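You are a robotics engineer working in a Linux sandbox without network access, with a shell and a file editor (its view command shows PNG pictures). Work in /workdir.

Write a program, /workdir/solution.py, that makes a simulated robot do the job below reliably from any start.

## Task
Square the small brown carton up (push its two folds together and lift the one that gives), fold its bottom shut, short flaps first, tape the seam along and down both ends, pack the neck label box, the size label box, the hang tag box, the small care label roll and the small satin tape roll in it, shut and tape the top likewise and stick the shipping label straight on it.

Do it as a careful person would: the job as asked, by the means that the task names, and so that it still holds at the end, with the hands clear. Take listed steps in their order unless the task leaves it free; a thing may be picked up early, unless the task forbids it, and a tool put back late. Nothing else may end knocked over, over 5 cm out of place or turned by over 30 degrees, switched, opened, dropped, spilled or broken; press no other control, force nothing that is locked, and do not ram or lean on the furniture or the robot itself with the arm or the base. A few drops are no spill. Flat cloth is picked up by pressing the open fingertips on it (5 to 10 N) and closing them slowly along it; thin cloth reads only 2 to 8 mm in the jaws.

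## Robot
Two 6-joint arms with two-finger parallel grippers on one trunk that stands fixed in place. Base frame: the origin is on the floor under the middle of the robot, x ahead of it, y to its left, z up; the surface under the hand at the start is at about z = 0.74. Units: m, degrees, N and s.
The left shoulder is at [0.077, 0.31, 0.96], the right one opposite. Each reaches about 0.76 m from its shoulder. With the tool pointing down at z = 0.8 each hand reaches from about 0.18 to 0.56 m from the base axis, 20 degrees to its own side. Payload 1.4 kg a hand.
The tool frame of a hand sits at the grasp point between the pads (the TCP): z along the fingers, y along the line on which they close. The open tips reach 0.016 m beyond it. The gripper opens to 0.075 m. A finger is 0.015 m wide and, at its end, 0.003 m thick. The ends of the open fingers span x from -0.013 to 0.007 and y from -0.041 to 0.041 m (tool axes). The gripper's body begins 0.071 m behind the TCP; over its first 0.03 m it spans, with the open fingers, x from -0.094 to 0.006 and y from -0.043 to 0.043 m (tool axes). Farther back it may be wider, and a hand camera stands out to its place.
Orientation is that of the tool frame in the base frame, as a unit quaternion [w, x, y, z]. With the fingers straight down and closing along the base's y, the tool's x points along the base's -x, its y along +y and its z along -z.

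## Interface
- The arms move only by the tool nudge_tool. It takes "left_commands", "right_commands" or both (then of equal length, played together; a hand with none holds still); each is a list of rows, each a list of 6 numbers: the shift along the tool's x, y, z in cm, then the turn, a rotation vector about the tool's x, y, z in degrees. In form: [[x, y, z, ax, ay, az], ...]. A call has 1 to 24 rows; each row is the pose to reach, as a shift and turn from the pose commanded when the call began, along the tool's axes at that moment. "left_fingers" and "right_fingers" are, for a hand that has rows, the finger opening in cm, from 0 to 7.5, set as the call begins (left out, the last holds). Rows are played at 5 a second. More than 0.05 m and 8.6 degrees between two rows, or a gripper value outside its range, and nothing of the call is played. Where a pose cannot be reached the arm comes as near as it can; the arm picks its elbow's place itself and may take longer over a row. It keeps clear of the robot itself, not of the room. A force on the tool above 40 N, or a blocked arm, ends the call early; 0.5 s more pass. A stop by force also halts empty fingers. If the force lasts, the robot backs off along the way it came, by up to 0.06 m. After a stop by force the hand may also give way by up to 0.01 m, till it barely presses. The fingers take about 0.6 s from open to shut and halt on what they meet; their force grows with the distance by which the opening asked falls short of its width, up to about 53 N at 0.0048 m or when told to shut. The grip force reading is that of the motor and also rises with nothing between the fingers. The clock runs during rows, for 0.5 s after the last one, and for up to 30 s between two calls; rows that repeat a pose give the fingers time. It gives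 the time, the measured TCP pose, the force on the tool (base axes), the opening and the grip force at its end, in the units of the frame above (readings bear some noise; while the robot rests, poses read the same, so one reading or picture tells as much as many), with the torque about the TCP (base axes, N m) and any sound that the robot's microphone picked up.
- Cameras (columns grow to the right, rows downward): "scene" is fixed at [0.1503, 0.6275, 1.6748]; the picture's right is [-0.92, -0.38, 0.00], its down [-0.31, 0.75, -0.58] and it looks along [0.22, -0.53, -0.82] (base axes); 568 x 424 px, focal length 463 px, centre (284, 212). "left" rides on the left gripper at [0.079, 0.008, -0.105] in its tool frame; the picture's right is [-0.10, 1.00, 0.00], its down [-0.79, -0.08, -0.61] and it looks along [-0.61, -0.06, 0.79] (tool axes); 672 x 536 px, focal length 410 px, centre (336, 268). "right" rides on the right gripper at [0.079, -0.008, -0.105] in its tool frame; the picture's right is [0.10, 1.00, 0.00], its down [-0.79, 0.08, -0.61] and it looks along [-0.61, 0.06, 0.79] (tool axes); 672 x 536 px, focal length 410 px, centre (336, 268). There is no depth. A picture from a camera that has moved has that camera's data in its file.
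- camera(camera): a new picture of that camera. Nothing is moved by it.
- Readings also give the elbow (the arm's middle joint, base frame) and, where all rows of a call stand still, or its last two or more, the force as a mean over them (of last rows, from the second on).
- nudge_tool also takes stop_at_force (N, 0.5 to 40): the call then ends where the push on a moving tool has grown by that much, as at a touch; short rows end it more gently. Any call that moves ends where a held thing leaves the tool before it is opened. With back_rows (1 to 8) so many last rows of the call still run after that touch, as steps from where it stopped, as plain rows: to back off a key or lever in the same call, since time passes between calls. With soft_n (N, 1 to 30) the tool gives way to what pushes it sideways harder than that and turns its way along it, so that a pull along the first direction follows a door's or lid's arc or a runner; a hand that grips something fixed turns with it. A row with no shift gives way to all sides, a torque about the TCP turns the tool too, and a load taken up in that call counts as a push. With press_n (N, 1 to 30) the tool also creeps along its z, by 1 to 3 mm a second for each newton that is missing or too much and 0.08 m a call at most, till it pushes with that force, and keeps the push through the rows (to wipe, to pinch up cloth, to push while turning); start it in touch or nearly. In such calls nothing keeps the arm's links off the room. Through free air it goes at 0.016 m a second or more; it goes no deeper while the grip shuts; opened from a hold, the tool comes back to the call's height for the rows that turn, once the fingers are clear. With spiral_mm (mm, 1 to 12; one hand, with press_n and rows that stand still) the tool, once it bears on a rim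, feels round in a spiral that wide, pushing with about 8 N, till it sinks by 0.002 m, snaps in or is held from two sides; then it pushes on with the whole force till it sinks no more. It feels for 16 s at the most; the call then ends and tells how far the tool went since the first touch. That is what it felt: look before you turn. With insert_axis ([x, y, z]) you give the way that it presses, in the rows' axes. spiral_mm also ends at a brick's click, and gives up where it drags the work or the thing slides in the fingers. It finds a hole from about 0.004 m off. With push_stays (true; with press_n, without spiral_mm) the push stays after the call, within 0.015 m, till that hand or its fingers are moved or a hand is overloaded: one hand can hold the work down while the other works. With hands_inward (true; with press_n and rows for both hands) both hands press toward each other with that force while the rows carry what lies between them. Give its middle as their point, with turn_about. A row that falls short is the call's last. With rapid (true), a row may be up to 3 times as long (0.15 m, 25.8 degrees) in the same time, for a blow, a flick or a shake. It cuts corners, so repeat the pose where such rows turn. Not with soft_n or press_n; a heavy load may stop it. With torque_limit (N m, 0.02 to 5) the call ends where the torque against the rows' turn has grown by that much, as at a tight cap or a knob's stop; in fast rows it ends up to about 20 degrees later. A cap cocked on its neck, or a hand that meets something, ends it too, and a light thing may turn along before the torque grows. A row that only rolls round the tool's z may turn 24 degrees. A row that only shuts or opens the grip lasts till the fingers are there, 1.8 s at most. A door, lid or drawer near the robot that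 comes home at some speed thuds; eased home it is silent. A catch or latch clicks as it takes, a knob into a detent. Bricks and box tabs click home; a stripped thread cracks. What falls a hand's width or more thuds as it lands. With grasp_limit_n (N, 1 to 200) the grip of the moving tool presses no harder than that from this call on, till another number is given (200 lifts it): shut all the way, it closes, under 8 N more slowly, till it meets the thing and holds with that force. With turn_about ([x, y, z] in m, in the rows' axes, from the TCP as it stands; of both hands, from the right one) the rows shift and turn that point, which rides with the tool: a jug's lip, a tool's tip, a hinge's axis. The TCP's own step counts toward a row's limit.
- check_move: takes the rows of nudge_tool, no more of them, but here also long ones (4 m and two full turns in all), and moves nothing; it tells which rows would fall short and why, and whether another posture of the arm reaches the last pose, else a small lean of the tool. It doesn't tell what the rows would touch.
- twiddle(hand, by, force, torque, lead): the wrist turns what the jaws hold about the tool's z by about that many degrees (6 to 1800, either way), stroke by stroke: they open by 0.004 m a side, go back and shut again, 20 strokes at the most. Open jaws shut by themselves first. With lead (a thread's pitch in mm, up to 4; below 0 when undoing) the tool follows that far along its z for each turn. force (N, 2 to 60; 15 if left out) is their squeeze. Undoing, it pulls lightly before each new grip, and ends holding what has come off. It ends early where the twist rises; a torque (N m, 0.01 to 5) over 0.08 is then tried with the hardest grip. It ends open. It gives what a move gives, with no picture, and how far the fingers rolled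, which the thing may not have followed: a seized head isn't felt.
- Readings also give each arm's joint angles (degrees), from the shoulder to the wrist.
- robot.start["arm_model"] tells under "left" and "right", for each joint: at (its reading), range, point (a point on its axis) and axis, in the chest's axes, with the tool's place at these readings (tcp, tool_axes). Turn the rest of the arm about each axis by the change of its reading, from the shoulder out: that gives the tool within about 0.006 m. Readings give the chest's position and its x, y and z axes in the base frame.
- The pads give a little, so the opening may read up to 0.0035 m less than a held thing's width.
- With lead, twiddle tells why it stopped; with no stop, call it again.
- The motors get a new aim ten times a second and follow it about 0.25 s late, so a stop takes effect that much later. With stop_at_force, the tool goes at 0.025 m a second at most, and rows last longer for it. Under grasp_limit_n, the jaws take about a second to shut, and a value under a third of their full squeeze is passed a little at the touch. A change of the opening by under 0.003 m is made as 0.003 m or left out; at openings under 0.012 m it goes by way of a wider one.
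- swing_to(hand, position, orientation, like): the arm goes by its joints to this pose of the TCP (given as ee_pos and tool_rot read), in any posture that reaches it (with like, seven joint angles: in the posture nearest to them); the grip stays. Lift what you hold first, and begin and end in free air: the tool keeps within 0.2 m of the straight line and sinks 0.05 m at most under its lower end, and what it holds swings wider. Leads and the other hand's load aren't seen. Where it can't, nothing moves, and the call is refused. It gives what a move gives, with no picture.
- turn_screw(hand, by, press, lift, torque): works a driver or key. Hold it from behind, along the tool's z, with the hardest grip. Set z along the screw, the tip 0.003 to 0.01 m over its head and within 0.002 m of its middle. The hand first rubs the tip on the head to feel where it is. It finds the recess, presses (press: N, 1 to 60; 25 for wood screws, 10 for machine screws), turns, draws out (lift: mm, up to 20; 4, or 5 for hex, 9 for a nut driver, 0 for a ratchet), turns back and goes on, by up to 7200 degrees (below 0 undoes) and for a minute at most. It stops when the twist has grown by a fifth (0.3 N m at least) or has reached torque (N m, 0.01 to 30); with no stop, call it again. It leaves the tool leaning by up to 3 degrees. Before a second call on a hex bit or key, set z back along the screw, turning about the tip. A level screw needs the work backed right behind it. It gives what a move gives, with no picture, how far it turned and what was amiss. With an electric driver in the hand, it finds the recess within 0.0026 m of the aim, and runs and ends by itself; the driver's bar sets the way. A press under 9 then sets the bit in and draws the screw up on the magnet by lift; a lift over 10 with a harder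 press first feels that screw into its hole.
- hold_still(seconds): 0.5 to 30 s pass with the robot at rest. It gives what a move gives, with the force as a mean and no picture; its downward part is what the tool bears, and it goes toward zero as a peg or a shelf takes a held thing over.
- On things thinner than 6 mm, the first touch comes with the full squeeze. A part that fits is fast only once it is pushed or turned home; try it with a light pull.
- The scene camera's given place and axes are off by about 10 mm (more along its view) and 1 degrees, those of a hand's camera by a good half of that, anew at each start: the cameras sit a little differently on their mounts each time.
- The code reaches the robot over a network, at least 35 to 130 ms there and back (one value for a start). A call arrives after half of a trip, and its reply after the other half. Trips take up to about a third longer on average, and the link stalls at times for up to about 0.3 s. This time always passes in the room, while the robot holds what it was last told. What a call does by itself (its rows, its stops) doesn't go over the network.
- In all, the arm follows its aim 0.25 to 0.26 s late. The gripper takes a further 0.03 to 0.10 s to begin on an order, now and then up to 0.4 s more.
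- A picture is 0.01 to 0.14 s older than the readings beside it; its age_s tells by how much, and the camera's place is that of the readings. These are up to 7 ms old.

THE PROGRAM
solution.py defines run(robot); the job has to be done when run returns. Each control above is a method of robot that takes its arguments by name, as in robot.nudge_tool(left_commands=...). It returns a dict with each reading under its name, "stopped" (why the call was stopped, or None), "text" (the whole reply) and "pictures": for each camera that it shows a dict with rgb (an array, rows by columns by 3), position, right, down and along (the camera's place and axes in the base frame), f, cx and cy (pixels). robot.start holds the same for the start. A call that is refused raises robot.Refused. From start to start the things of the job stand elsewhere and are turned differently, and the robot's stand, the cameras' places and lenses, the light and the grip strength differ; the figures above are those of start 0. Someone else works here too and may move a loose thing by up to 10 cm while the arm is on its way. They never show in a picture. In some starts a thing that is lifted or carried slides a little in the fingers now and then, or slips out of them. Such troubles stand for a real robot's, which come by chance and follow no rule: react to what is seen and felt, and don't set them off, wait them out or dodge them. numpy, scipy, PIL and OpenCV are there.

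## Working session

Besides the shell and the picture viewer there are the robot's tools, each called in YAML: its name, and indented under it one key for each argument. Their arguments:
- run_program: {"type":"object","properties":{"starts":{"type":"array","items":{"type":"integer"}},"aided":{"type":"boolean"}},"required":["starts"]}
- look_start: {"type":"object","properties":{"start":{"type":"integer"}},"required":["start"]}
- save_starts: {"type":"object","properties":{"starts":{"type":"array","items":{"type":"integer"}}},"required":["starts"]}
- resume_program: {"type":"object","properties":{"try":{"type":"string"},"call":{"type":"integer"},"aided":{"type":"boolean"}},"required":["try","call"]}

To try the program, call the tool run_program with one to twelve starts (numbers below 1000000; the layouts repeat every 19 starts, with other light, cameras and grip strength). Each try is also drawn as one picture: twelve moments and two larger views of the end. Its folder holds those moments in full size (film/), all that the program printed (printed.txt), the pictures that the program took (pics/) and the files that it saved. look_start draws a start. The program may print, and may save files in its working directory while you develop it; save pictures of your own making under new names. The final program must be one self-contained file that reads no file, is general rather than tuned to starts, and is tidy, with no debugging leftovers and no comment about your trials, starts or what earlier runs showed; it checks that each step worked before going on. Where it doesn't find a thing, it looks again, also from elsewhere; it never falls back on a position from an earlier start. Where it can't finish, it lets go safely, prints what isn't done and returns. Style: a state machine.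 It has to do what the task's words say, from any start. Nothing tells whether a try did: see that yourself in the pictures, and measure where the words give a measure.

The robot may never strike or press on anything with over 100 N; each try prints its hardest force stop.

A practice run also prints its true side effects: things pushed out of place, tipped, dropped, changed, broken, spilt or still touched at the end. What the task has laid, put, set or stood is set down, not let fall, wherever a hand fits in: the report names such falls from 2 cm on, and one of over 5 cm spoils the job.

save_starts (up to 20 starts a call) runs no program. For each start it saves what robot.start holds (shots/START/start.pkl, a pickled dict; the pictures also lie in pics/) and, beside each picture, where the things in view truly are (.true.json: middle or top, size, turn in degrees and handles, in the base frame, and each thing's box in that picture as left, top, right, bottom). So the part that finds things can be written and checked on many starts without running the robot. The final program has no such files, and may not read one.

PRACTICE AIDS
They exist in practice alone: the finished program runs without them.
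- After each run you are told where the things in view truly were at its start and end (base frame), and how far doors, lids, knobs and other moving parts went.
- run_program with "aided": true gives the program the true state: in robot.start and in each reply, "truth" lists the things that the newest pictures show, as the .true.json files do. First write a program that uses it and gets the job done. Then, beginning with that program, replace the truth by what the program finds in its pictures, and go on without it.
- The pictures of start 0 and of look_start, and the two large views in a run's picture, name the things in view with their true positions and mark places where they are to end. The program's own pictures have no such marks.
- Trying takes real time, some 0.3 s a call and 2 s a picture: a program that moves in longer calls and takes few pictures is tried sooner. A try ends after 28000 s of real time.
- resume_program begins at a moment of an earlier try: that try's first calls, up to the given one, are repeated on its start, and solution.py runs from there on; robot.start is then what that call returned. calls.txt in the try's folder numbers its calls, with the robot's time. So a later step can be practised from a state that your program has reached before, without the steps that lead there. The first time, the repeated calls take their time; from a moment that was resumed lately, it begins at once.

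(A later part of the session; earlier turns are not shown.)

```bash
cd /workdir && sed -n 322,382p src/k_job.py; cat src/j_layout.py
```

```text
        return self.bring_to_station

    def swing_gun(self, goal):
        """Moves the gun over the table by its handle, a step toward the goal; True if it is there already."""
        right = self.right
        gun = self.eyes.look(self.scene['tape gun'], [right])
        if near(gun, goal, 0.025, 8):
            self.gun_home = self.gun_home or gun
            return True
        grip, place = self.layout.shunting(gun, goal)
        gun = self.approach(right, gun, raised(gun.frame @ grip, 0.06), 0.06)
        start, end, lean = gun.frame @ grip, place.frame @ grip, abs(grip[2, 1])
        square = lean < 0.1
        self.grip(right, gun, start, HANDLE + 0.02 * lean, square)
        self.gun_home = self.gun_home or gun
        self.play(right.to(raised(start, 0.02 * square), raised(end, 0.02 * square), end, step=0.012))
        self.release(right, 0.06)
        self.scene.note(place)
        self.lift(right, height=0.06)
        return False

    def park_gun(self):
        return self.fold_short_flaps if self.swing_gun(self.layout.parked) else self.park_gun

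    def begin_fold(self, arm, fold):
        """Brings the slant of the fingers up to a flap from its outside; gives the flap's angle."""
        angle = min(getattr(self.carton, fold.flap), 40)
        T = fold.pose(self.carton, angle)
        outside = shifted(T, self.carton.toward(FLAPS[fold.flap] * 0.016))
        self.move({arm: raised(outside, 0.018)}, 0.0)
        self.play(arm.to(raised(outside, 0.006), raised(T, 0.006), T, step=0.009, push=[ZERO]))
        return angle

    def press(self, arm, fold, *angles):
        for start, end in zip(angles, angles[1:]):
            if end > start:
                self.play(fold.press(arm, self.carton, start, end))
                shortfall = arm.lag @ self.carton.toward(fold.normal(end))
                require(-0.035 < shortfall < 0.008, f'the {fold.flap} flap did not fold')

    def fold_short_flaps(self):
        """Creases the right flap well past shut, then folds the left one and holds both down with one hand."""
        left, right = self.left, self.right
        self.move({left: left.rest})
        carton, past_shut = self.carton, 112 if self.carton.stance == 'inverted' else 105
        if carton.right < 50:
            self.press(right, RIGHT_FOLD, self.begin_fold(right, RIGHT_FOLD), 60, past_shut)
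            self.rig.wait(3)
            self.play(right.along([RIGHT_FOLD.pose(carton, angle) for angle in steps(past_shut, 40, 12)], [ZERO]))
            carton = self.eyes.look(replace(carton, right=64.0), [left], wall=3, right=8, far=5, near=3)
            require(carton.right > 50, 'the right flap sprang back')
        self.press(right, LEFT_FOLD, self.begin_fold(right, LEFT_FOLD), 60, 98)
        self.play(right.to(BRIDGE.pose(carton, 100), step=0.01, push=BRIDGE.push(carton, 100)))
        self.scene.note(replace(carton, right=92.0, left=92.0))
        return self.fold_far_flap

    def fold_far_flap(self):
        """Folds the far flap over the short ones; the right hand leaves them and pins it."""
        left, right = self.left, self.right
        carton = self.eyes.look(self.carton, [left], far=4)
        start = self.begin_fold(left, FAR_FOLD)
# --------------------------------------------------------------------------------- where each step takes place

SHIFTS = sorted(itertools.product(np.arange(-0.08, 0.061, 0.02), np.arange(-0.08, 0.161, 0.02), (0, -8, 8, 16)))
GOODS_TOP = TABLE + 0.048


def gap(points, boxes):
    return box_gaps(points[None], 0.0, boxes).min()


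def low(points):
    return KDTree(np.vstack([points[points[:, 2] < GOODS_TOP, :2], (9, 9)]))


class Layout:
    """Chooses a station for each step, within reach and clear of what must stay."""

    def __init__(self, rig, scene):
        self.arms = self.left, self.right = rig.arms
        self.scene, self.table = scene, rig.table
        gun = scene['tape gun']
        self.fixed = scene.boxes(scene['carton'], gun, *GOODS)
        self.parked = self.parking(gun)
        self.before, after = self.fixed + gun.boxes(), self.fixed + self.parked.boxes()
        self.stood = self.station(Carton(0.39, 0.02, -3, 'inverted', HANGING), self.shaping, self.before)
        self.blank = self.station(Carton(0.42, 0.01, -3), self.erecting, self.before)
        self.bottom = self.station(Carton(0.41, -0.02, 43, 'inverted', 90), self.closing, after)
        self.spit = self.station(Carton(0.39, 0.01, 0, 'inverted', 90), self.turning, after)
        self.top = self.station(Carton(0.41, -0.02, 43, 'upright', 90), self.closing, after)
        cartons = passing(sheared(self.stood), self.bottom) + passing(self.bottom, self.spit)
        points = [lattice(carton.boxes()) for carton in cartons]
        for cartons, reaches in (self.erecting(self.blank), self.shaping(self.stood), self.closing(self.bottom),
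                                 self.turning(self.spit)):
            points += [lattice(carton.boxes()) for carton in cartons] + [reach.points() for reach in reaches]
        self.needed = np.vstack(points)

    def merit(self, cartons, reaches, boxes):
        points = lattice([box for carton in cartons for box in carton.boxes()], 0.04)
        value = min(1.0, gap(points, TRUNK + boxes) / 0.02,
                    1 + self.table.margin(np.array([carton.over(0, 0, 0) for carton in cartons])).min() / 0.04 - 3)
        return min([value] + [reach.ease(boxes) for reach in reaches])

    def station(self, nominal, script, boxes):
        def cost(carton):
            return 4 * math.dist(carton.place[:2], nominal.place[:2]) + abs(carton.yaw - nominal.yaw) / 60

        return easiest([nominal.placed(nominal.place + shift) for shift in SHIFTS],
                       lambda carton: self.merit(*script(carton), boxes), cost)[0]

    def workable(self, carton):
        """Whether the carton can be shut and taped where it stands."""
        ease = self.merit(*self.closing(carton), self.fixed + self.parked.boxes())
        return ease > 0 and self.anchor(carton)[1] > 0.3

    def erecting(self, blank):
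        walls = (2, 30, 70, OVERBEND)
        reaches = [Reach(self.left, [fence_pose(blank, wall) for wall in walls]),
                   Reach(self.right, [arc_pose(blank, wall) for wall in walls], GAUGE),
                   Reach(self.right, sum(self.righting(replace(blank, wall=SPRUNG)), []), 0.06)]
        hanging = passing(self.stood.placed(blank.place), self.stood, 0.04, 12)
        return [replace(blank, wall=wall) for wall in walls] + hanging, reaches

    def righting(self, tube):
        ways = {slant: righting_poses(tube, self.stood, slant) for slant in range(20, 46, 5)}
        return ways[easiest(ways, lambda slant: Reach(self.right, sum(ways[slant], []), 0.06).ease([]),
                            lambda slant: abs(slant - 30) / 60)[0]]

    def shaping(self, stood):
        standing = [stood, replace(stood, yaw=stood.yaw - 5, wall=90.0), sheared(stood)]
        return standing, [Reach(arm, [pinch_pose(arm, each, 0.01) for each in standing], 0.04) for arm in self.arms]

    def closing(self, carton):
        reaches = [Reach(arm, [pinch_pose(arm, carton, 0.01)], 0.04) for arm in self.arms]
        for arm, folds in ((self.right, (RIGHT_FOLD, LEFT_FOLD)), (self.left, (FAR_FOLD, NEAR_FOLD))):
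            reaches += [Reach(arm, [fold.pose(carton, angle) for angle in (0, 20, 45, 95)])
                        for fold in folds]
        way = [*TAPE_START[:2], TAPE_RISE[3], *TAPE_FALL[[0, 2]], TAPE_CUT[-1]]
        reaches += [Reach(self.right, [BRIDGE.pose(carton, 100), pin_pose(carton)]),
                    Reach(self.right, [taping_pose(carton, *row[:3]) for row in way], HANDLE, GUN_BALLS)]
        return [carton], reaches + self.caging(carton)

    def caging(self, carton):
        return [Reach(arm, [cage_pose(arm, carton), cage_pose(arm, carton, 0.015, 0.04)], 0.05) for arm in self.arms]

    def turning(self, carton):
        upright = replace(carton, stance='upright')
        stages = ((SPIT_GRIP, 0, 0.02), (SPIT_CLEAR, 0), (SPIT_CLEAR, 80), (SPIT_CLEAR, SPIT_ROLL),
                  (SPIT_DOWN, SPIT_ROLL), (SPIT_DOWN, SPIT_ROLL, 0.025))
        reaches = [Reach(arm, [spit_pose(arm, carton, *stage) for stage in stages]) for arm in self.arms]
        reaches += [Reach(arm, [pinch_pose(arm, upright, 0.01)], 0.04) for arm in self.arms]
        berths = [(good, BERTHS[good.name]) for good in GOODS]
        reaches.append(Reach(self.left, [Grasp(self.left, good, berth.pitch, berth.offset).pose(
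            berth.holding(good, upright)) for good, berth in berths], 0.06))
        return [carton, upright], reaches + self.caging(carton)

    def labelling(self, carton):
        """Where the shut carton is to stand and how the label is held, so that it can be both peeled and laid."""
        label, feeder = self.scene['shipping label'], self.scene['label feeder']
        boxes = self.scene.boxes(carton, label, feeder)

        @functools.lru_cache(None)
        def peeling(hold):
            way = hold.peeling(label)
            return min(Reach(self.right, way, 0.03, gap=0.012).ease(boxes + carton.boxes()),
                       Reach(self.right, way, 0.03, gap=0.002).clearance(feeder.boxes()))

        @functools.lru_cache(None)
        def standing(place):
            reaches = [Reach(self.left, [dab_pose(place, along) for along in (-0.04, 0.06)])]
            if place is not carton:
                reaches += self.caging(carton) + self.caging(place)
            return self.merit([place, *passing(carton, place, 0.03, 12)], reaches, boxes + feeder.boxes())

        def merit(option):
            place, hold = option
            if peeling(hold) < 0:
                return peeling(hold) - 9
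            laying = Reach(self.right, hold.laying(place), 0.015, gap=0.01)
            return min(peeling(hold), standing(place), laying.ease(boxes + feeder.boxes() + place.boxes()))

        def cost(option):
            place, hold = option
            return (0.3 * (place is not carton) + abs(place.yaw - carton.yaw) / 300 + abs(hold.slant + 20) / 300
                    + math.dist(place.place[:2], carton.place[:2]) + (hold.peel + hold.lay - 46) / 200)

        holds = [LabelHold(*values) for values in itertools.product(range(-60, 46, 15), (1, -1), (18, 30), (28, 38))]
        places = itertools.product((0.41, 0.37), (-0.02, 0.04), (25, 10, -5, -20))
        return easiest(itertools.product([carton, *map(carton.placed, places)], holds), merit, cost)[0]

    def parking(self, gun):
        """Where the gun waits, turned so that the wrist can take it the way round that taping needs."""
        shape = apply(inverse(gun.frame), lattice(gun.boxes()))

        def merit(place):
            grips = [place.frame @ grip for grip in (TURNING_GRIP, TAPING_GRIP)]
            value = min(Reach(self.right, grips + [raised(T, 0.05) for T in grips], 0.05).ease(self.fixed),
                        self.table.margin(place.centre) / 0.06,
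                        1.5 + self.table.margin(apply(place.frame, shape)).min() / 0.06)
            way = [T @ inverse(TURNING_GRIP) for T in line(gun.frame @ TURNING_GRIP, grips[0], 0.03, 15)]
            return min(value, gap(np.vstack([apply(T, shape) for T in way]), self.fixed) / 0.025)

        def cost(place):
            inward = apply(place.frame, shape)[:, 1].max() + 0.35
            return math.dist(place.place[:2], gun.place[:2]) + 4 * max(0, inward) + abs(place.yaw - gun.yaw) / 500

        spots = itertools.product(np.arange(-0.1, 0.53, 0.025), np.arange(-0.7, -0.39, 0.025))
        places = [Gun(x, y, gun.yaw + wrap(self.right.bearing(vec(x, y)) + turn - gun.yaw))
                  for x, y in spots for turn in (76, 90, -76)]
        return easiest(places, merit, cost)[0]

    def shunting(self, gun, goal):
        """A grip on the gun and the place to take it to: the goal, or else the nearest to it that will do."""
        boxes, shape = self.scene.boxes(gun), apply(inverse(gun.frame), lattice(gun.boxes()))

        def remoteness(place):
            return math.dist(place.at(-0.04, 0, 0), goal.at(-0.04, 0, 0)) + abs(wrap(place.yaw - goal.yaw)) / 500

        def reached(poses, boxes):
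            return Reach(self.right, poses, 0.06, gap=0.008).ease(boxes) > 0.3

        def clear(frames):
            gaps = [gap(apply(T, shape), boxes) for T in frames]
            margins = [self.table.margin(apply(T, Gun.ROLL)) for T in frames]
            return min(gaps) > min(0.008, gaps[0] - 0.003) and min(margins) > min(0.04, margins[0] - 0.003)

        def moved(turn, way, far):
            middle = gun.centre + rot_z(way) @ EX * far
            return gun.placed((*(middle - rot_z(gun.yaw + turn) @ Gun.ROLL)[:2], gun.yaw + turn))

        moves = itertools.product((0, 25, -25, 55, -55), range(0, 360, 30), (0.04, 0.1))
        places = [moved(*move) for move in (*moves, *((turn, 0, 0) for turn in (25, -25, 55, -55, 90, -90)))]
        places = [place for place in places if remoteness(place) < remoteness(gun) - 0.015]
        grips = [grip for grip in GUN_GRIPS if reached(gun.frame @ grip, boxes + gun.boxes()[1:])][:20]
        for place, grip in itertools.product([goal, *sorted(places, key=remoteness)], grips):
            way = line(gun.frame @ grip, place.frame @ grip, 0.03, 15)
            if reached(way + [raised(way[-1], 0.05)], boxes) and clear([gun.frame, *(way @ inverse(grip))]):
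                return grip, place
        raise Setback('the tape gun is out of reach')

    def tipping(self, thing):
        """An arm and its way to tip over a thing that stands on edge, and how that will then lie."""
        def merit(option):
            arm, side, *hand = option
            ease, flat = Reach(arm, tipping_poses(thing, side, *hand), OPEN, gap=0.008).ease(boxes), thing.toppled(side)
            room = min(gap(lattice(flat.boxes()), boxes) / 0.02, self.table.margin(flat.place) / 0.06)
            return ease - 0.4 * np.clip(1 - room, 0, 2) if ease > 0 else -9

        boxes, sides = self.scene.boxes(thing), (1, -1) if isinstance(thing, Good) else (1,)
        options = itertools.product(self.arms, sides, (0, 180), (10, 25, -5, 40, -20, 55))
        (arm, side, *hand), value = easiest(options, merit, lambda option: abs(option[3] - 10) / 300)
        if value < -8:
            raise Setback(f'the {thing.name} has fallen out of reach')
        return arm, tipping_poses(thing, side, *hand), thing.toppled(side)

    def route(self, blank):
        """The places through which the flat carton is dragged to its station."""
        end = self.blank
        vias = (blank, replace(blank, yaw=end.yaw), replace(end, yaw=blank.yaw), replace(blank, y=end.y))
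        routes = [passing(blank, via, turn=3) + passing(via, end, turn=3) for via in vias]
        return min(routes, key=lambda route: len(route) / 2000 + sum(
            max(0, 0.015 - gap(lattice(carton.boxes(), 0.04), self.before)) for carton in route))

    def keep_out(self, blank):
        """The points near the table that the carton and the hands pass before the packing."""
        points = np.vstack([self.needed, *(lattice(carton.boxes()) for carton in (blank, *self.route(blank)))])
        return low(points)

    def dragging(self, arm, route):
        options = [(k / 50 + abs(turn) / 200, drag_poses(arm, route, spot, turn))
                   for k, spot in enumerate(DRAG_SPOTS[arm.name]) for turn in (0, -45, 45)]
        return easiest(options, lambda option: Reach(arm, option[1]).ease(self.before),
                       lambda option: option[0])[0][1]

    def anchor(self, carton):
        """The way of pinning the carton that leaves most room for the gun and its arm, and its merit."""
        motion = rolling(self.right, carton, [*TAPE_FALL, *TAPE_CUT[1:]], 0.02)
        gun, walls = Body(self.right, motion.rows, HANDLE, GUN_BALLS, motion.push), self.scene.boxes(carton)

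        def merit(T):
            ease = Reach(self.left, [T]).ease(FIXTURES + walls)
            if ease < 0:
                return ease - 1
            hand = Body(self.left, self.left.postures(T)[0], 0.0, pushes=[np.r_[ANCHOR_PUSH, ZERO]])
            return min(ease, hand.gap_to(gun).min() / 0.02)

        return easiest(anchor_poses(carton), merit)


def grasps(arm, good, boxes, pitches=(10, 25, -5, 40, 52, -20), offsets=(0.0,), skews=(0.0,)):
    """The ways in which an arm can take a good as it stands, the plainest first."""
    bearing = arm.bearing(good.place)
    along = bearing + wrap(good.yaw - bearing, 180)
    yaws = [bearing + turn for turn in (0, -30, 30, -60, 60, -90, 90)] if good.round else [along, along + 180]
    for skew, offset, yaw, pitch in itertools.product(skews, offsets, yaws, pitches):
        grasp = Grasp(arm, replace(good, yaw=yaw), pitch, offset, skew)
        if grasp.reach().ease(boxes) > 0.6:
            yield grasp


class Stowage:
    """Keeps the goods that wait to be packed out of the way, and where the left hand can fetch them."""
    DIRECT, HANDY, AWKWARD, STRANDED = range(4)

    def __init__(self, layout, waiting, carton, keep_out=None):
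        self.arms, self.scene, self.table = layout.arms, layout.scene, layout.table
        self.waiting, self.carton = [self.scene[name] for name in waiting], carton
        self.keep_out = keep_out or low(lattice(carton.boxes()))

    def later(self, good):
        """What is on the table when it is this good's turn."""
        packed = self.waiting[:[other.name for other in self.waiting].index(good.name) + 1]
        return self.scene.boxes(self.carton, *packed) + self.carton.boxes()

    def fetching(self, good, boxes):
        """How easily the good is then fetched, and the grasp."""
        berth, (left, right) = BERTHS[good.name], self.arms
        for grade, ways in enumerate((grasps(left, good, boxes, [berth.pitch], [berth.offset]),
                                      grasps(left, good, boxes), grasps(right, good, boxes))):
            for grasp in ways:
                return grade, grasp
        return self.STRANDED, None

    def in_the_way(self, good, margin=0.012):
        return self.keep_out.query(lattice(good.boxes())[:, :2])[0].min() < margin

    def misplaced(self):
        return [good for good in self.waiting
                if self.in_the_way(good) or self.fetching(good, self.later(good))[0] == self.STRANDED]

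    def takings(self, good):
        """Some ways to take a good now, with either hand."""
        boxes, end = self.scene.boxes(good), good.size[0] / 2 - 0.014
        odd = {} if good.round else {'offsets': (0.0, -end, end), 'skews': (0, -15, 15, -25, 25)}
        ways = [grasp for arm in self.arms for grasp in itertools.islice(grasps(arm, good, boxes, **odd), 6)]
        return sorted(ways, key=lambda grasp: abs(grasp.skew) / 10 + bool(grasp.offset))

    def places(self, good):
        """Free places on the table for a good, turned in various ways."""
        left, points = self.arms[0], lattice(TRUNK[:1] + self.scene.boxes(good, self.table))
        taken = KDTree(points[points[:, 2] < TABLE + 0.2, :2])
        spots = np.array(list(itertools.product(np.arange(0.2, 0.74, 0.02), np.arange(-0.4, 0.6, 0.02))))
        spots = spots[(self.table.margin(spots) > 0.03) & (taken.query(spots)[0] > 0.045)]
        for spot, turn in itertools.product(spots, (0,) if good.round else (0, -30, 30, -60, 60)):
            place = good.placed((*spot, left.bearing(spot) + turn))
            outline = place.solids()[0] if good.round else lattice(place.boxes(), 0.05)
            fresh = math.dist(spot, good.place[:2]) > 0.02 or abs(wrap(place.yaw - good.yaw, 180)) > 20
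            if fresh and taken.query(outline[:, :2])[0].min() > 0.026 and self.table.margin(outline).min() > 0.01:
                yield place

    def relocation(self, good):
        """A grasp and a better place for a good, or None."""
        def badness(place):
            if self.in_the_way(place, 0.012 if place is good else 0.02):
                return 9
            hindering = any(lane.query(lattice(place.boxes())[:, :2])[0].min() < 0.015 for lane in lanes)
            return (0, 1, 2, 8)[self.fetching(place, later)[0]] + 1.5 * hindering

        def carrying(place):
            for grasp, turn in itertools.product(takings, (0, -40, 40) if good.round else (0, 180)):
                bearing = grasp.arm.bearing(place.place)
                there = replace(place, yaw=bearing + turn + (0 if good.round else wrap(place.yaw - bearing, 180)))
                if grasp.reach(there).ease(now) > 0.8:
                    return grasp, there
            return None

        def merit(place):
            value = badness(place)
            return 1.0 - value if value < present and carrying(place) else -99.0

        def cost(place):
            return math.dist(place.place[:2], good.place[:2]) + 2 * max(0, 0.08 - self.table.margin(place.place))

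        earlier = itertools.takewhile(lambda other: other.name != good.name, self.waiting)
        fetchings = [self.fetching(other, self.later(other))[1] for other in earlier if not self.in_the_way(other)]
        lanes = [low(grasp.reach().points()) for grasp in fetchings if grasp]
        now, later, takings = self.scene.boxes(good), self.later(good), self.takings(good)
        present, places = badness(good), list(self.places(good))
        place, value = easiest(places, merit, cost) if takings and places else (None, -99)
        return carrying(place) if value > -90 else None
```

```bash
cd /workdir && cat src/h_eyes.py; cat src/g_fitting.py
```

```text
# ------------------------------------------------------------------------------------------ finding things

PLACE = {'x': 0.015, 'y': 0.015, 'yaw': 6}
HINT, MATCH, SURE = 0.3, 0.55, 0.75
UNSEEN = [block((0.17, -0.9, TABLE), (1.1, 0.9, 0.87)), block((0.62, -0.9, TABLE), (1.1, 0.9, 1.1)),
          block((0.42, -0.9, TABLE), (1.1, -0.58, 1.7))]
SURVEY = (((0.36, 0.36), (0.36, -0.47)), ((0.6, 0.32), (0.62, -0.36)), ((0.42, 0.1), (0.62, -0.08)))
OUTSKIRTS = ((0.45, -0.62), (0.2, -0.62), (0.0, -0.65), (0.7, -0.55), (0.38, -0.2), (0.3, 0.52), (0.55, 0.52),
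             (0.25, 0.15), (0.72, 0.1))


def find(thing, views, spreads, others):
    """Searches whole pictures for a thing; its best fit and how well that matches."""
    evidence = [Evidence(view, thing, others) for view in views]
    marks = [apply(inverse(pose(rot_z(thing.yaw), (thing.x, thing.y, 0))), mark) for mark in thing.marks()]
    points = np.vstack(marks)
    middle, size = (points.min(0) + points.max(0)) / 2, np.ptp(points[:, :2], axis=0).max()
    parts = [mark.mean(0) for mark in marks] if len(marks) < 3 else [middle]

    def guess(point, yaw, part=middle):
        return thing.placed((*(point - rot_z(yaw) @ part)[:2], yaw))

    def promise(point):
        near = sorted(evidence, key=lambda item: -item.amount(point, size / 2))[:3]
        guesses = [guess(point, yaw, part) for yaw in thing.turns(point) for part in parts]
        covers = [sum(item.overlap(each.marks()) for item in near) for each in guesses]
        order = np.argsort(covers)[::-1]
        area = sum(item.view.cover(guesses[order[0]].marks()).sum() for item in near)
        return max(covers) / (1 + area), [guesses[k] for k in order[:4]], near

    spreads = thing.unknowns({**spreads, 'x': size / 6, 'y': size / 6, 'yaw': 15})
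    patches = [(abs(math.log(count / (1 + item.view.cover(guess(point, thing.yaw).marks()).sum()))), point)
               for item in evidence for point, count in item.view.blobs(item.score > 0, middle[2])]
    spots, best = [], (thing, 0.0)
    for misfit, point in sorted(patches, key=lambda patch: patch[0]):
        if misfit < 1.5 and len(spots) < 30 and all(math.dist(point, spot) > size / 3 for spot in spots):
            spots.append(point)
    for _, guesses, near in sorted(map(promise, spots), key=lambda lead: -lead[0])[:4]:
        rough = max((search(each, near, spreads) for each in guesses), key=lambda result: result[1])[0]
        best = max(best, refine(rough, near, spreads), key=lambda result: result[1])
        if best[1] > SURE:
            break
    return best


def find_table(views):
    """Fits the table top to the places that show its colour and to those that show the floor round it."""
    cells = np.stack(np.meshgrid(np.arange(-40, 120), np.arange(-100, 100), 0, indexing='ij'), -1)[:, :, 0] / 100
    top, floor = (sum(lookup(view.has(colour), view.pixels(cells + TABLE * EZ)).astype(int) for view in views)
                  for colour in (Colour.TABLE, Colour.FLOOR))
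    top, floor = np.float32(top > 3 * floor), np.float32(floor > top)
    offsets = np.moveaxis(np.mgrid[-80:81, -80:81], 0, -1) / 100

    def fitted(yaw):
        depth = Table(0, 0, yaw).margin(offsets)
        inside, rim = np.float32(depth > 0), np.float32(np.abs(depth) < 0.04)
        score = (cv2.filter2D(top, -1, inside * (0.1 + 0.3 * rim), borderType=cv2.BORDER_CONSTANT)
                 + cv2.filter2D(floor, -1, rim * (1 - inside) - inside, borderType=cv2.BORDER_CONSTANT))
        return score.max(), Table(*cells.reshape(-1, 3)[score.argmax(), :2], yaw)

    score, table = max(map(fitted, np.arange(-60, 61, 1.5)), key=lambda result: result[0])
    if score < 500:
        raise Setback('the table was not seen')
    return table


def patch(x, y):
    return lattice([block((x - 0.15, y - 0.15, TABLE), (x + 0.15, y + 0.15, TABLE))], 0.075)


def nearest(arms, spot):
    return min(arms, key=lambda arm: math.dist(arm.root[:2], spot))


class Eyes:
    """Takes the hand cameras to where they see things, and keeps the scene up to date."""

    def __init__(self, rig, scene):
        self.rig, self.scene = rig, scene

    def shoot(self, subjects, boxes, distances=(0.42, 0.56), elevations=(50, 88), earlier=(), side=EZ):
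        """A picture by each arm of the points given for it, rather from one side and not as the earlier ones."""
        goals = {}
        for arm, points in subjects.items():
            other = self.rig.other(arm)
            Q, cameras, shown = viewpoints(arm, points, distances, elevations, boxes,
                                           Body(other, goals[other], OPEN) if other in goals else at_rest(other))
            novelty = np.min([np.linalg.norm(cameras[:, :3, 3] - view.camera[:3, 3], axis=1) for view in earlier]
                             + [np.full(len(Q), 0.15)], axis=0)
            merit = 4 * shown + 8 * novelty - cameras[:, :3, 2] @ side - np.abs(Q - arm.aim).max(1) / 150
            if len(Q):
                goals[arm] = Q[np.argmax(merit)]
        if goals:
            self.rig.travel(goals, boxes, grip=OPEN, rest=1)
        return [self.rig.photograph(arm) for arm in goals]

    def survey(self):
        """Calibrates the arms against the flat carton and finds every thing."""
        self.scene.clear()
        views = [view for spots in SURVEY
                 for view in self.shoot({arm: patch(*spot) for arm, spot in zip(self.rig.arms, spots)}, UNSEEN)]
        blank = self.rough_blank(views)
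        for arm in self.rig.arms:
            views += self.walk_round(arm, blank)
        self.scene.note(calibrate(self.rig.arms, views, blank))
        self.scene.note(find_table(views))
        board, quality = find(Board(0, 0, 0), views, {}, self.scene.values())
        if quality > HINT:
            self.scene.note(board)
        plainest_first = sorted(GOODS, key=lambda good: isinstance(good, PrintedRoll))
        for thing in (Gun(0.45, -0.5, 0), Label(0.6, -0.3, 0), *plainest_first):
            self.seek([thing], views, self.rig.arms, UNSEEN)
        label = self.scene['shipping label']
        self.scene.note(label.placed(self.scene.note(self.feeder_under(label, views)).place))

    @staticmethod
    def feeder_under(label, views):
        """The feeder is at that end of the label where the pictures show least else than its dark colour."""
        def doubt(feeder):
            pixels = [view.flags[view.cover(feeder.solids()) & ~view.cover(label.solids(), 3) & view.clear]
                      for view in views]
            return np.mean(np.concatenate(pixels) != int(feeder.colour))

        return min((Feeder(label.x, label.y, wrap(label.yaw + turn)) for turn in (0, 180)), key=doubt)

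    @staticmethod
    def rough_blank(views):
        """The flat carton is by far the largest patch of card."""
        patches = [(size * math.dist(point, view.camera[:3, 3]) ** 2, point) for view in views
                   for point, size in view.blobs(view.has(Colour.CARD), TABLE)]
        if not patches:
            raise Setback('the flat carton was not found')
        point = max(patches, key=lambda each: each[0])[1]
        evidence = [Evidence(view, Carton(0, 0, 0)) for view in views]
        guesses = [Carton(*(point + rot_z(yaw) @ EY * WIDTH / 2)[:2], yaw) for yaw in range(-50, 51, 25)]
        return max((search(guess, evidence, {'x': 0.04, 'y': 0.04, 'yaw': 15}) for guess in guesses),
                   key=lambda result: result[1])[0]

    def walk_round(self, arm, blank):
        """Pictures of the flat carton from postures as unlike each other as can be."""
        other = self.rig.other(arm)
        self.rig.travel({other: other.rest}, UNSEEN)
        points = np.array([blank.at(0, y, z) for y in np.linspace(-0.185, 0.185, 6) for z in (-0.127, 0.127)])
        Q, _, shown = viewpoints(arm, points, (0.27, 0.48), (38, 88), UNSEEN, at_rest(other))
        if not len(Q):
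            raise Setback('the flat carton cannot be looked at')
        Q, chosen, views = Q[shown >= min(0.7, np.percentile(shown, 80))], [arm.aim], []
        for _ in range(8):
            unlike = np.linalg.norm((Q[:, None] - np.array(chosen)) * (1.5, 1.5, 1, 1, 1.5, 0.6), axis=2).min(1)
            chosen.append(Q[np.argmax(unlike)])
        while len(chosen) > 1:
            closest = 1 + np.argmin(np.abs(np.array(chosen[1:]) - arm.aim).max(1))
            self.rig.travel({arm: chosen.pop(closest)}, UNSEEN, rest=1)
            views.append(self.rig.photograph(arm))
        return views

    def seek(self, states, views, arms, boxes):
        """Finds a thing in the pictures at hand, or else looks over the table for it, adding to them.

        If it may be in several states, it takes two close views to tell them apart.
        """
        def best(pictures):
            return max((find(state, pictures, {}, others) for state in states), key=lambda result: result[1])

        thing = states[0]
        spots = sorted([*OUTSKIRTS, *sum(SURVEY, ())], key=lambda spot: math.dist(spot, thing.place[:2]))
        new, others = views, self.scene.others(thing)
        while True:
            found, quality = best(new) if new else (None, 0.0)
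            if quality > HINT and (quality < SURE or states[1:]):
                closer = []
                for _ in states[:2]:
                    closer += self.inspect(found, [nearest(arms, found.place[:2])], boxes, earlier=views + closer)
                found, quality = best(closer)
                views += closer
            if quality > MATCH:
                return self.scene.note(found)
            if not spots:
                raise Setback(f'the {thing.name} was not found')
            spot = spots.pop(0)
            new = self.shoot({nearest(arms, spot): patch(*spot)}, boxes + self.scene.boxes(), (0.36, 0.56),
                             earlier=views)
            views += new

    def inspect(self, thing, arms, boxes, further=0.0, earlier=()):
        """Pictures of a thing from as near as shows the whole of it."""
        points = thing.points()[::3 if isinstance(thing, Carton) else 1]
        size = np.ptp(points, axis=0).max()
        distances = (0.17 + 0.45 * size + further, 0.3 + 0.6 * size + further)
        return self.shoot(dict.fromkeys(arms, points), boxes + self.scene.boxes(), distances, (40, 80), earlier)

    def match(self, states, views, spreads):
        """The thing as the pictures show it, starting from the states that it may be in; or None."""
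        others, best = self.scene.others(states[0]), (None, MATCH)
        for fitting, state in itertools.product((fit, find), states):
            found, quality = fitting(state, views, state.unknowns(spreads), others)
            if quality > best[1]:
                best = replace(found, yaw=state.yaw + wrap(found.yaw - state.yaw, state.period)), quality
            if best[0] and state is states[-1]:
                return self.scene.note(best[0])
        return None

    def sight(self, thing, arms, otherwise=(), **spreads):
        """A thing that is expected in that state, or else in others, or None; spreads name what may differ."""
        views = []
        self.scene.note(thing)
        for further in (0.0, 0.08):
            views += self.inspect(thing, arms, [], further, views)
            found = views and self.match([thing, *otherwise], views, {**PLACE, **spreads})
            if found:
                return found
        return None

    def look(self, thing, arms, otherwise=(), **spreads):
        """Like sight, but a thing that is not where it was is searched for."""
        found = self.sight(thing, arms, otherwise, **spreads)
        if not found and isinstance(thing, Carton):
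            raise Setback('the carton does not look as it should')
        return found or self.seek([thing], [], arms, [])

    def retrace(self, thing):
        """A thing that has fallen, wherever and in whichever way it has come to rest."""
        arms, spot = self.rig.arms, thing.place[:2]
        views = self.shoot({nearest(arms, spot): patch(*spot)}, self.scene.boxes(), (0.3, 0.5))
        return self.seek(thing.stances(), views, arms, [])

    def glance(self, thing, arm):
        """A last look from where the hand hovers, in case the thing has been moved meanwhile; None if unsure."""
        spreads = thing.unknowns({**PLACE, 'base': 0.003})
        found, quality = fit(thing, [self.rig.photograph(arm)], spreads, self.scene.others(thing))
        if quality < SURE:
            return None
        self.scene.note(replace(found, base=TABLE))
        return found

    def taped(self, points, aside, normal, tint, arm):
        """Whether the points on the carton are by tint redder than the card aside, or glint; None if unseen."""
        for view in self.shoot({arm: points}, self.scene.boxes(), (0.2, 0.36), (20, 85), side=3 * unit(normal + EZ)):
            beside = np.vstack([points + aside, points - aside])
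            facing = unit(view.camera[:3, 3] - points.mean(0)) @ normal > 0.2
            if facing and min(view.shows(points), view.shows(beside)) > 0.4:
                red, green, blue = np.log(view.colours(points) / np.median(view.colours(beside), axis=0)).T
                return bool(np.mean((red - green > tint) | (blue > 0.25)) > 0.8)
        return None


# -------------------------------------------------------------------------------- fitting models to pictures

def filled(mask):
    """Each patch of a mask grown to its hull, so that print and labels on a thing count as part of it."""
    mask = cv2.morphologyEx(mask.astype(np.uint8), cv2.MORPH_OPEN, disc(1))
    for contour in cv2.findContours(cv2.dilate(mask, disc(2)), cv2.RETR_EXTERNAL, cv2.CHAIN_APPROX_SIMPLE)[0]:
        patch = cv2.drawContours(np.zeros_like(mask), [contour], 0, 1, -1) & mask
        cv2.fillConvexPoly(mask, cv2.convexHull(cv2.findNonZero(patch)), 1)
    return mask > 0


def closed(mask):
    """A mask with its holes and narrow gaps filled."""
    mask = cv2.morphologyEx(mask.astype(np.uint8), cv2.MORPH_CLOSE, disc(4))
    cv2.drawContours(mask, cv2.findContours(mask, cv2.RETR_EXTERNAL, cv2.CHAIN_APPROX_SIMPLE)[0], -1, 1, -1)
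    return cv2.morphologyEx(mask, cv2.MORPH_OPEN, disc(2)) > 0


class Evidence:
    """What one picture says about a thing: 1 where it shows it, -1 where it does not, 0 where it cannot tell."""

    def __init__(self, view, thing, others=()):
        self.view = view
        hiding = [solid for other in others if not isinstance(other, thing.supports) for solid in other.solids()]
        unknown = ~view.clear | view.cover(hiding, 3)
        wanted = view.has(thing.colour) & ~unknown
        if isinstance(thing, Label):
            wanted = closed(wanted)
        else:
            unknown |= view.has(Colour.DARK)
        if isinstance(thing, (Good, Board)):
            wanted = filled(wanted)
        self.score = np.where(wanted, 1, np.where(unknown, 0, -1)).astype(np.int8)
        self.coarse = cv2.resize(self.score.astype(np.float32), None, fx=0.5, fy=0.5, interpolation=cv2.INTER_AREA)

    def amount(self, point, radius):
        """How many pixels show the colour near a point."""
        return (self.view.cover([point + radius * SPHERE]) & (self.score > 0)).sum()

    def overlap(self, solids):
        mask = silhouette([self.view.pixels(solid) for solid in solids], 0.5)
        return cv2.mean(self.coarse, mask)[0] * cv2.countNonZero(mask)

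    def edges(self, solids, camera, reach):
        """Samples of the model's outline that the picture could show, and the nearest edge to each."""
        pixels = [project(camera, self.view.focal, solid) for solid in solids]
        flat, samples, first = np.vstack(pixels), [], 0
        for own in pixels:
            hull = cv2.convexHull(own.astype(np.float32), returnPoints=False).ravel() + first
            for i, j in zip(hull, np.roll(hull, -1)):
                count = int(min(math.dist(flat[i], flat[j]), 900) / 6 + 0.7)
                samples += [(i, j, (k + 0.5) / count) for k in range(count)]
            first += len(own)
        i, j, t = np.reshape(samples, (-1, 3)).T
        i, j, t = i.astype(int), j.astype(int), t[:, None]
        way = flat[j] - flat[i]
        at, normal = flat[i] + way * t, unit(way[:, ::-1] * (1, -1))
        outer = lookup(silhouette(pixels), at[:, None] + normal[:, None] * vec(2, 4)[:, None]).max(1) == 0
        offsets = np.arange(-reach - 4, reach + 5)
        profile = lookup(self.score, at[:, None] + normal[:, None] * offsets[:, None]).astype(int)
        windows = np.lib.stride_tricks.sliding_window_view(profile, 9, axis=1)
        step = windows @ (0, 1, 1, 1, 0, -1, -1, -1, -1)
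        best = np.argmax(np.where(step >= 5, step - 0.2 * np.abs(offsets[4:-4]), -99), axis=1)
        found = outer & (step.max(1) >= 5)
        testable = outer & (found | np.all(profile[:, reach:reach + 9:4] != 0, axis=1))
        near = at[found] + normal[found] * offsets[4:-4][best[found], None]
        return Edges(i[found], j[found], t[found], normal[found], self.sharpened(near, normal[found]), testable.sum())

    def sharpened(self, pixels, normals):
        """Moves each point along its normal to where the colour is halfway between inside and outside."""
        if not len(pixels):
            return pixels
        places = (pixels[:, None] + normals[:, None] * np.linspace(-3.5, 3.5, 15)[:, None]).astype(np.float32)
        colours = cv2.remap(self.view.rgb, places[..., 0], places[..., 1], cv2.INTER_LINEAR).astype(float)
        colours -= 0.8 * colours.mean(2, keepdims=True)
        inside, outside = colours[:, :3].mean(1, keepdims=True), colours[:, -3:].mean(1, keepdims=True)
        share = ((colours - outside) * (inside - outside)).sum(2) / (((inside - outside) ** 2).sum(2) + 1)
        return pixels + normals * (np.clip(share, 0, 1).sum(1, keepdims=True) / 2 - 3.75)


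@dataclass
class Edges:
    """Edge points of a picture, each tied to a place between two corners of the model."""
    first: np.ndarray
    second: np.ndarray
    share: np.ndarray
    normals: np.ndarray
    pixels: np.ndarray
    testable: int

    def misses(self, corner_pixels):
        a, b = corner_pixels[self.first], corner_pixels[self.second]
        return ((a + (b - a) * self.share - self.pixels) * self.normals).sum(1)


STAGES = ((18, 7.0), (9, 3.5), (5, 2.0), (3, 1.2))


def adjust(misses, x, scale):
    """Robust least squares for unknowns whose prior is zero with unit spread; also what the data tell of them."""
    for _ in range(3):
        r = misses(x)
        J = np.column_stack([(misses(x + 1e-3 * e) - r) / 1e-3 for e in np.eye(len(x))])
        weights = 1 / ((1 + (r / scale) ** 2) * scale) ** 2
        information = J.T @ (J * weights[:, None])
        x = x - np.linalg.solve(information + np.eye(len(x)), J.T @ (weights * r) + x)
    return x, information


def varied(thing, spreads, x):
    return replace(thing, **{key: getattr(thing, key) + spread * float(v)
                             for (key, spread), v in zip(spreads.items(), x)})


def search(thing, evidence, spreads):
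    """The nearby state of a thing that covers most of its colour and least else, and that cover."""
    def cost(x):
        solids = varied(thing, spreads, x).marks()
        return -sum(item.overlap(solids) for item in evidence) / size + 0.01 * x @ x

    size = 1 + sum(item.view.cover(thing.marks()).sum() for item in evidence) / 4
    count = len(spreads)
    simplex = np.vstack([np.zeros(count), np.eye(count)]) - 0.3
    result = minimize(cost, simplex[0], method='Nelder-Mead',
                      options={'initial_simplex': simplex, 'xatol': 0.04, 'fatol': 0.004, 'maxfev': 50 * count})
    return varied(thing, spreads, result.x), -result.fun * size


def refine(thing, evidence, spreads, start=None):
    """Fits a thing's outline to the edges; also the share of the outline that then lies on an edge."""
    def misses(x):
        points = varied(thing, spreads, x).points()
        slips = 1.5 * x[len(spreads):].reshape(-1, 2)
        return np.concatenate([found.misses(item.view.pixels(points) + slip)
                               for item, found, slip in zip(evidence, edges, slips)])

    x = np.r_[[(getattr(start or thing, key) - getattr(thing, key)) / spread for key, spread in spreads.items()],
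              np.zeros(2 * len(evidence))]
    for reach, scale in STAGES:
        solids = varied(thing, spreads, x).marks()
        edges = [item.edges(solids, item.view.camera, reach + 2) for item in evidence]
        x = adjust(misses, x, scale)[0]
    ranges = [math.dist(item.view.camera[:3, 3], thing.at(0, 0, 0)) for item in evidence]
    tolerance = np.repeat(np.maximum(2, 0.7 / np.array(ranges)), [len(found.first) for found in edges])
    matched = (np.abs(misses(x)) < tolerance).sum()
    return varied(thing, spreads, x), matched / (8 + sum(found.testable for found in edges))


def fit(thing, views, spreads, others=()):
    """The state of a thing as the views show it, and how well it then matches them (0 to 1)."""
    def matters(other, view):
        nearer = math.dist(other.at(0, 0, 0), view.camera[:3, 3]) < math.dist(thing.at(0, 0, 0), view.camera[:3, 3])
        return nearer or (other.colour | other.other_colours) & thing.colour

    evidence = [Evidence(view, thing, [other for other in others if matters(other, view)]) for view in views]
    return refine(thing, evidence, spreads, search(thing, evidence, spreads)[0])


# --------------------------------------------------------------------------------------------- calibration

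ARM_SPREADS = np.r_[1, 1, 1.5, 3.5, 3.5, 3.5, [0.01] * 3, [0.6] * 3, [0.006] * 3, [0.7] * 3]
SIGHTING_SPREADS = vec(0.03, 0.03, 0.03, 6, 6, 6)
SIGHTING_NOISE = vec(0.0006, 0.0006, 0.0006, 0.12, 0.12, 0.12)
TIP_CORNER = vec(0.005, 0.0025, 0.017)


def nudge(x):
    return pose(turned(x[3:6]), x[:3])


def sighting(view, carton, roughly):
    """The camera's pose in the frame of the flat carton, with the weights of its six errors, or None."""
    evidence = Evidence(view, carton)
    if roughly:
        carton = search(carton, [evidence], {'x': 0.04, 'y': 0.04, 'yaw': 6})[0]
    solids, points, x = carton.solids(), carton.points(), np.zeros(6)

    def misses(y):
        return edges.misses(project(view.camera @ nudge(y * SIGHTING_SPREADS), view.focal, points))

    for reach, scale in STAGES:
        edges = evidence.edges(solids, view.camera @ nudge(x * SIGHTING_SPREADS), reach)
        x, information = adjust(misses, x, scale)
    if (np.abs(misses(x)) < 1.5).sum() < max(50, 0.65 * edges.testable):
        return None
    spread = np.linalg.inv(information + 1e-3 * np.eye(6)) * np.outer(SIGHTING_SPREADS, SIGHTING_SPREADS)
    weights = np.linalg.cholesky(np.linalg.inv(spread + np.diag(SIGHTING_NOISE ** 2))).T
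    return view, inverse(carton.frame) @ view.camera @ nudge(x * SIGHTING_SPREADS), weights


def fingertip_pixels(arm, views):
    """Where the open fingertips are in the picture: they stay grey while table and carton pass behind."""
    tint = np.mean([np.abs(view.rgb[..., 0].astype(np.float32) - view.rgb[..., 2]) for view in views], 0)
    tint, found = cv2.GaussianBlur(tint, (0, 0), 1.0), []
    for side in (1, -1):
        corner = (TIP_CORNER + EY * views[0].width / 2) * (1, side, 1)
        column, row = project(arm.lens, arm.focal, corner[None])[0].astype(int)
        window = tint[row - 45:row + 70, column - 60:column + 60]
        grey = (window < (np.percentile(window, 3) + np.median(window)) / 2).astype(np.uint8)
        _, labels, stats, _ = cv2.connectedComponentsWithStats(cv2.morphologyEx(grey, cv2.MORPH_OPEN, disc(1)))
        if len(stats) > 1:
            rows, columns = np.nonzero(labels == 1 + np.argmax(stats[1:, 4]))
            if rows.min() > 3:
                found.append((corner, vec(column - 60 + columns[rows < rows.min() + 3].mean(),
                                          row - 45 + rows.min() - 0.5)))
    return found


def calibrate(arms, views, carton):
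    """Finds the arms' joint offsets, bases and camera mounts from their views of the flat carton."""
    spreads = {'x': 0.05, 'y': 0.05, 'yaw': 10}
    tips = {arm: fingertip_pixels(arm, [view for view in views if view.arm is arm]) for arm in arms}

    def adopt(x):
        for arm, values in zip(arms, x[3:].reshape(2, -1) * ARM_SPREADS):
            middle = pose(np.eye(3), (0.35, 0, 0.8))
            arm.offset, arm.mount = values[:6], nudge(values[12:])
            arm.base = middle @ nudge(values[6:12]) @ inverse(middle)
        return varied(carton, spreads, x)

    def errors(x):
        frame, out = adopt(x).frame, [x]
        for view, seen, weights in sightings:
            error = inverse(frame @ seen) @ view.arm.tool(view.q) @ view.lens @ view.arm.mount
            skew = deg(error[[2, 0, 1], [1, 2, 0]] - error[[1, 2, 0], [2, 0, 1]]) / 2
            out.append(weights @ np.r_[error[:3, 3], skew])
        for arm in arms:
            out += [(project(arm.lens @ arm.mount, arm.focal, corner[None])[0] - pixel) / 2
                    for corner, pixel in tips[arm]]
        return np.concatenate(out)

    x = np.zeros(3 + 2 * len(ARM_SPREADS))
    for roughly in (True, False):
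        now = adopt(x)
        sightings = [found for view in views if (found := sighting(view, now, roughly))]
        if min(sum(view.arm is arm for view, _, _ in sightings) for arm in arms) < 4:
            raise Setback('the flat carton was not seen well enough to calibrate the arms')
        x = least_squares(errors, x, loss='soft_l1', f_scale=3, max_nfev=12).x
        scatter = np.sqrt(np.mean(errors(x) ** 2))
        for view in views:
            view.arm.calibrated = True
            view.place()
    if scatter > 5:
        raise Setback('the views of the flat carton do not agree')
    return adopt(x)
```

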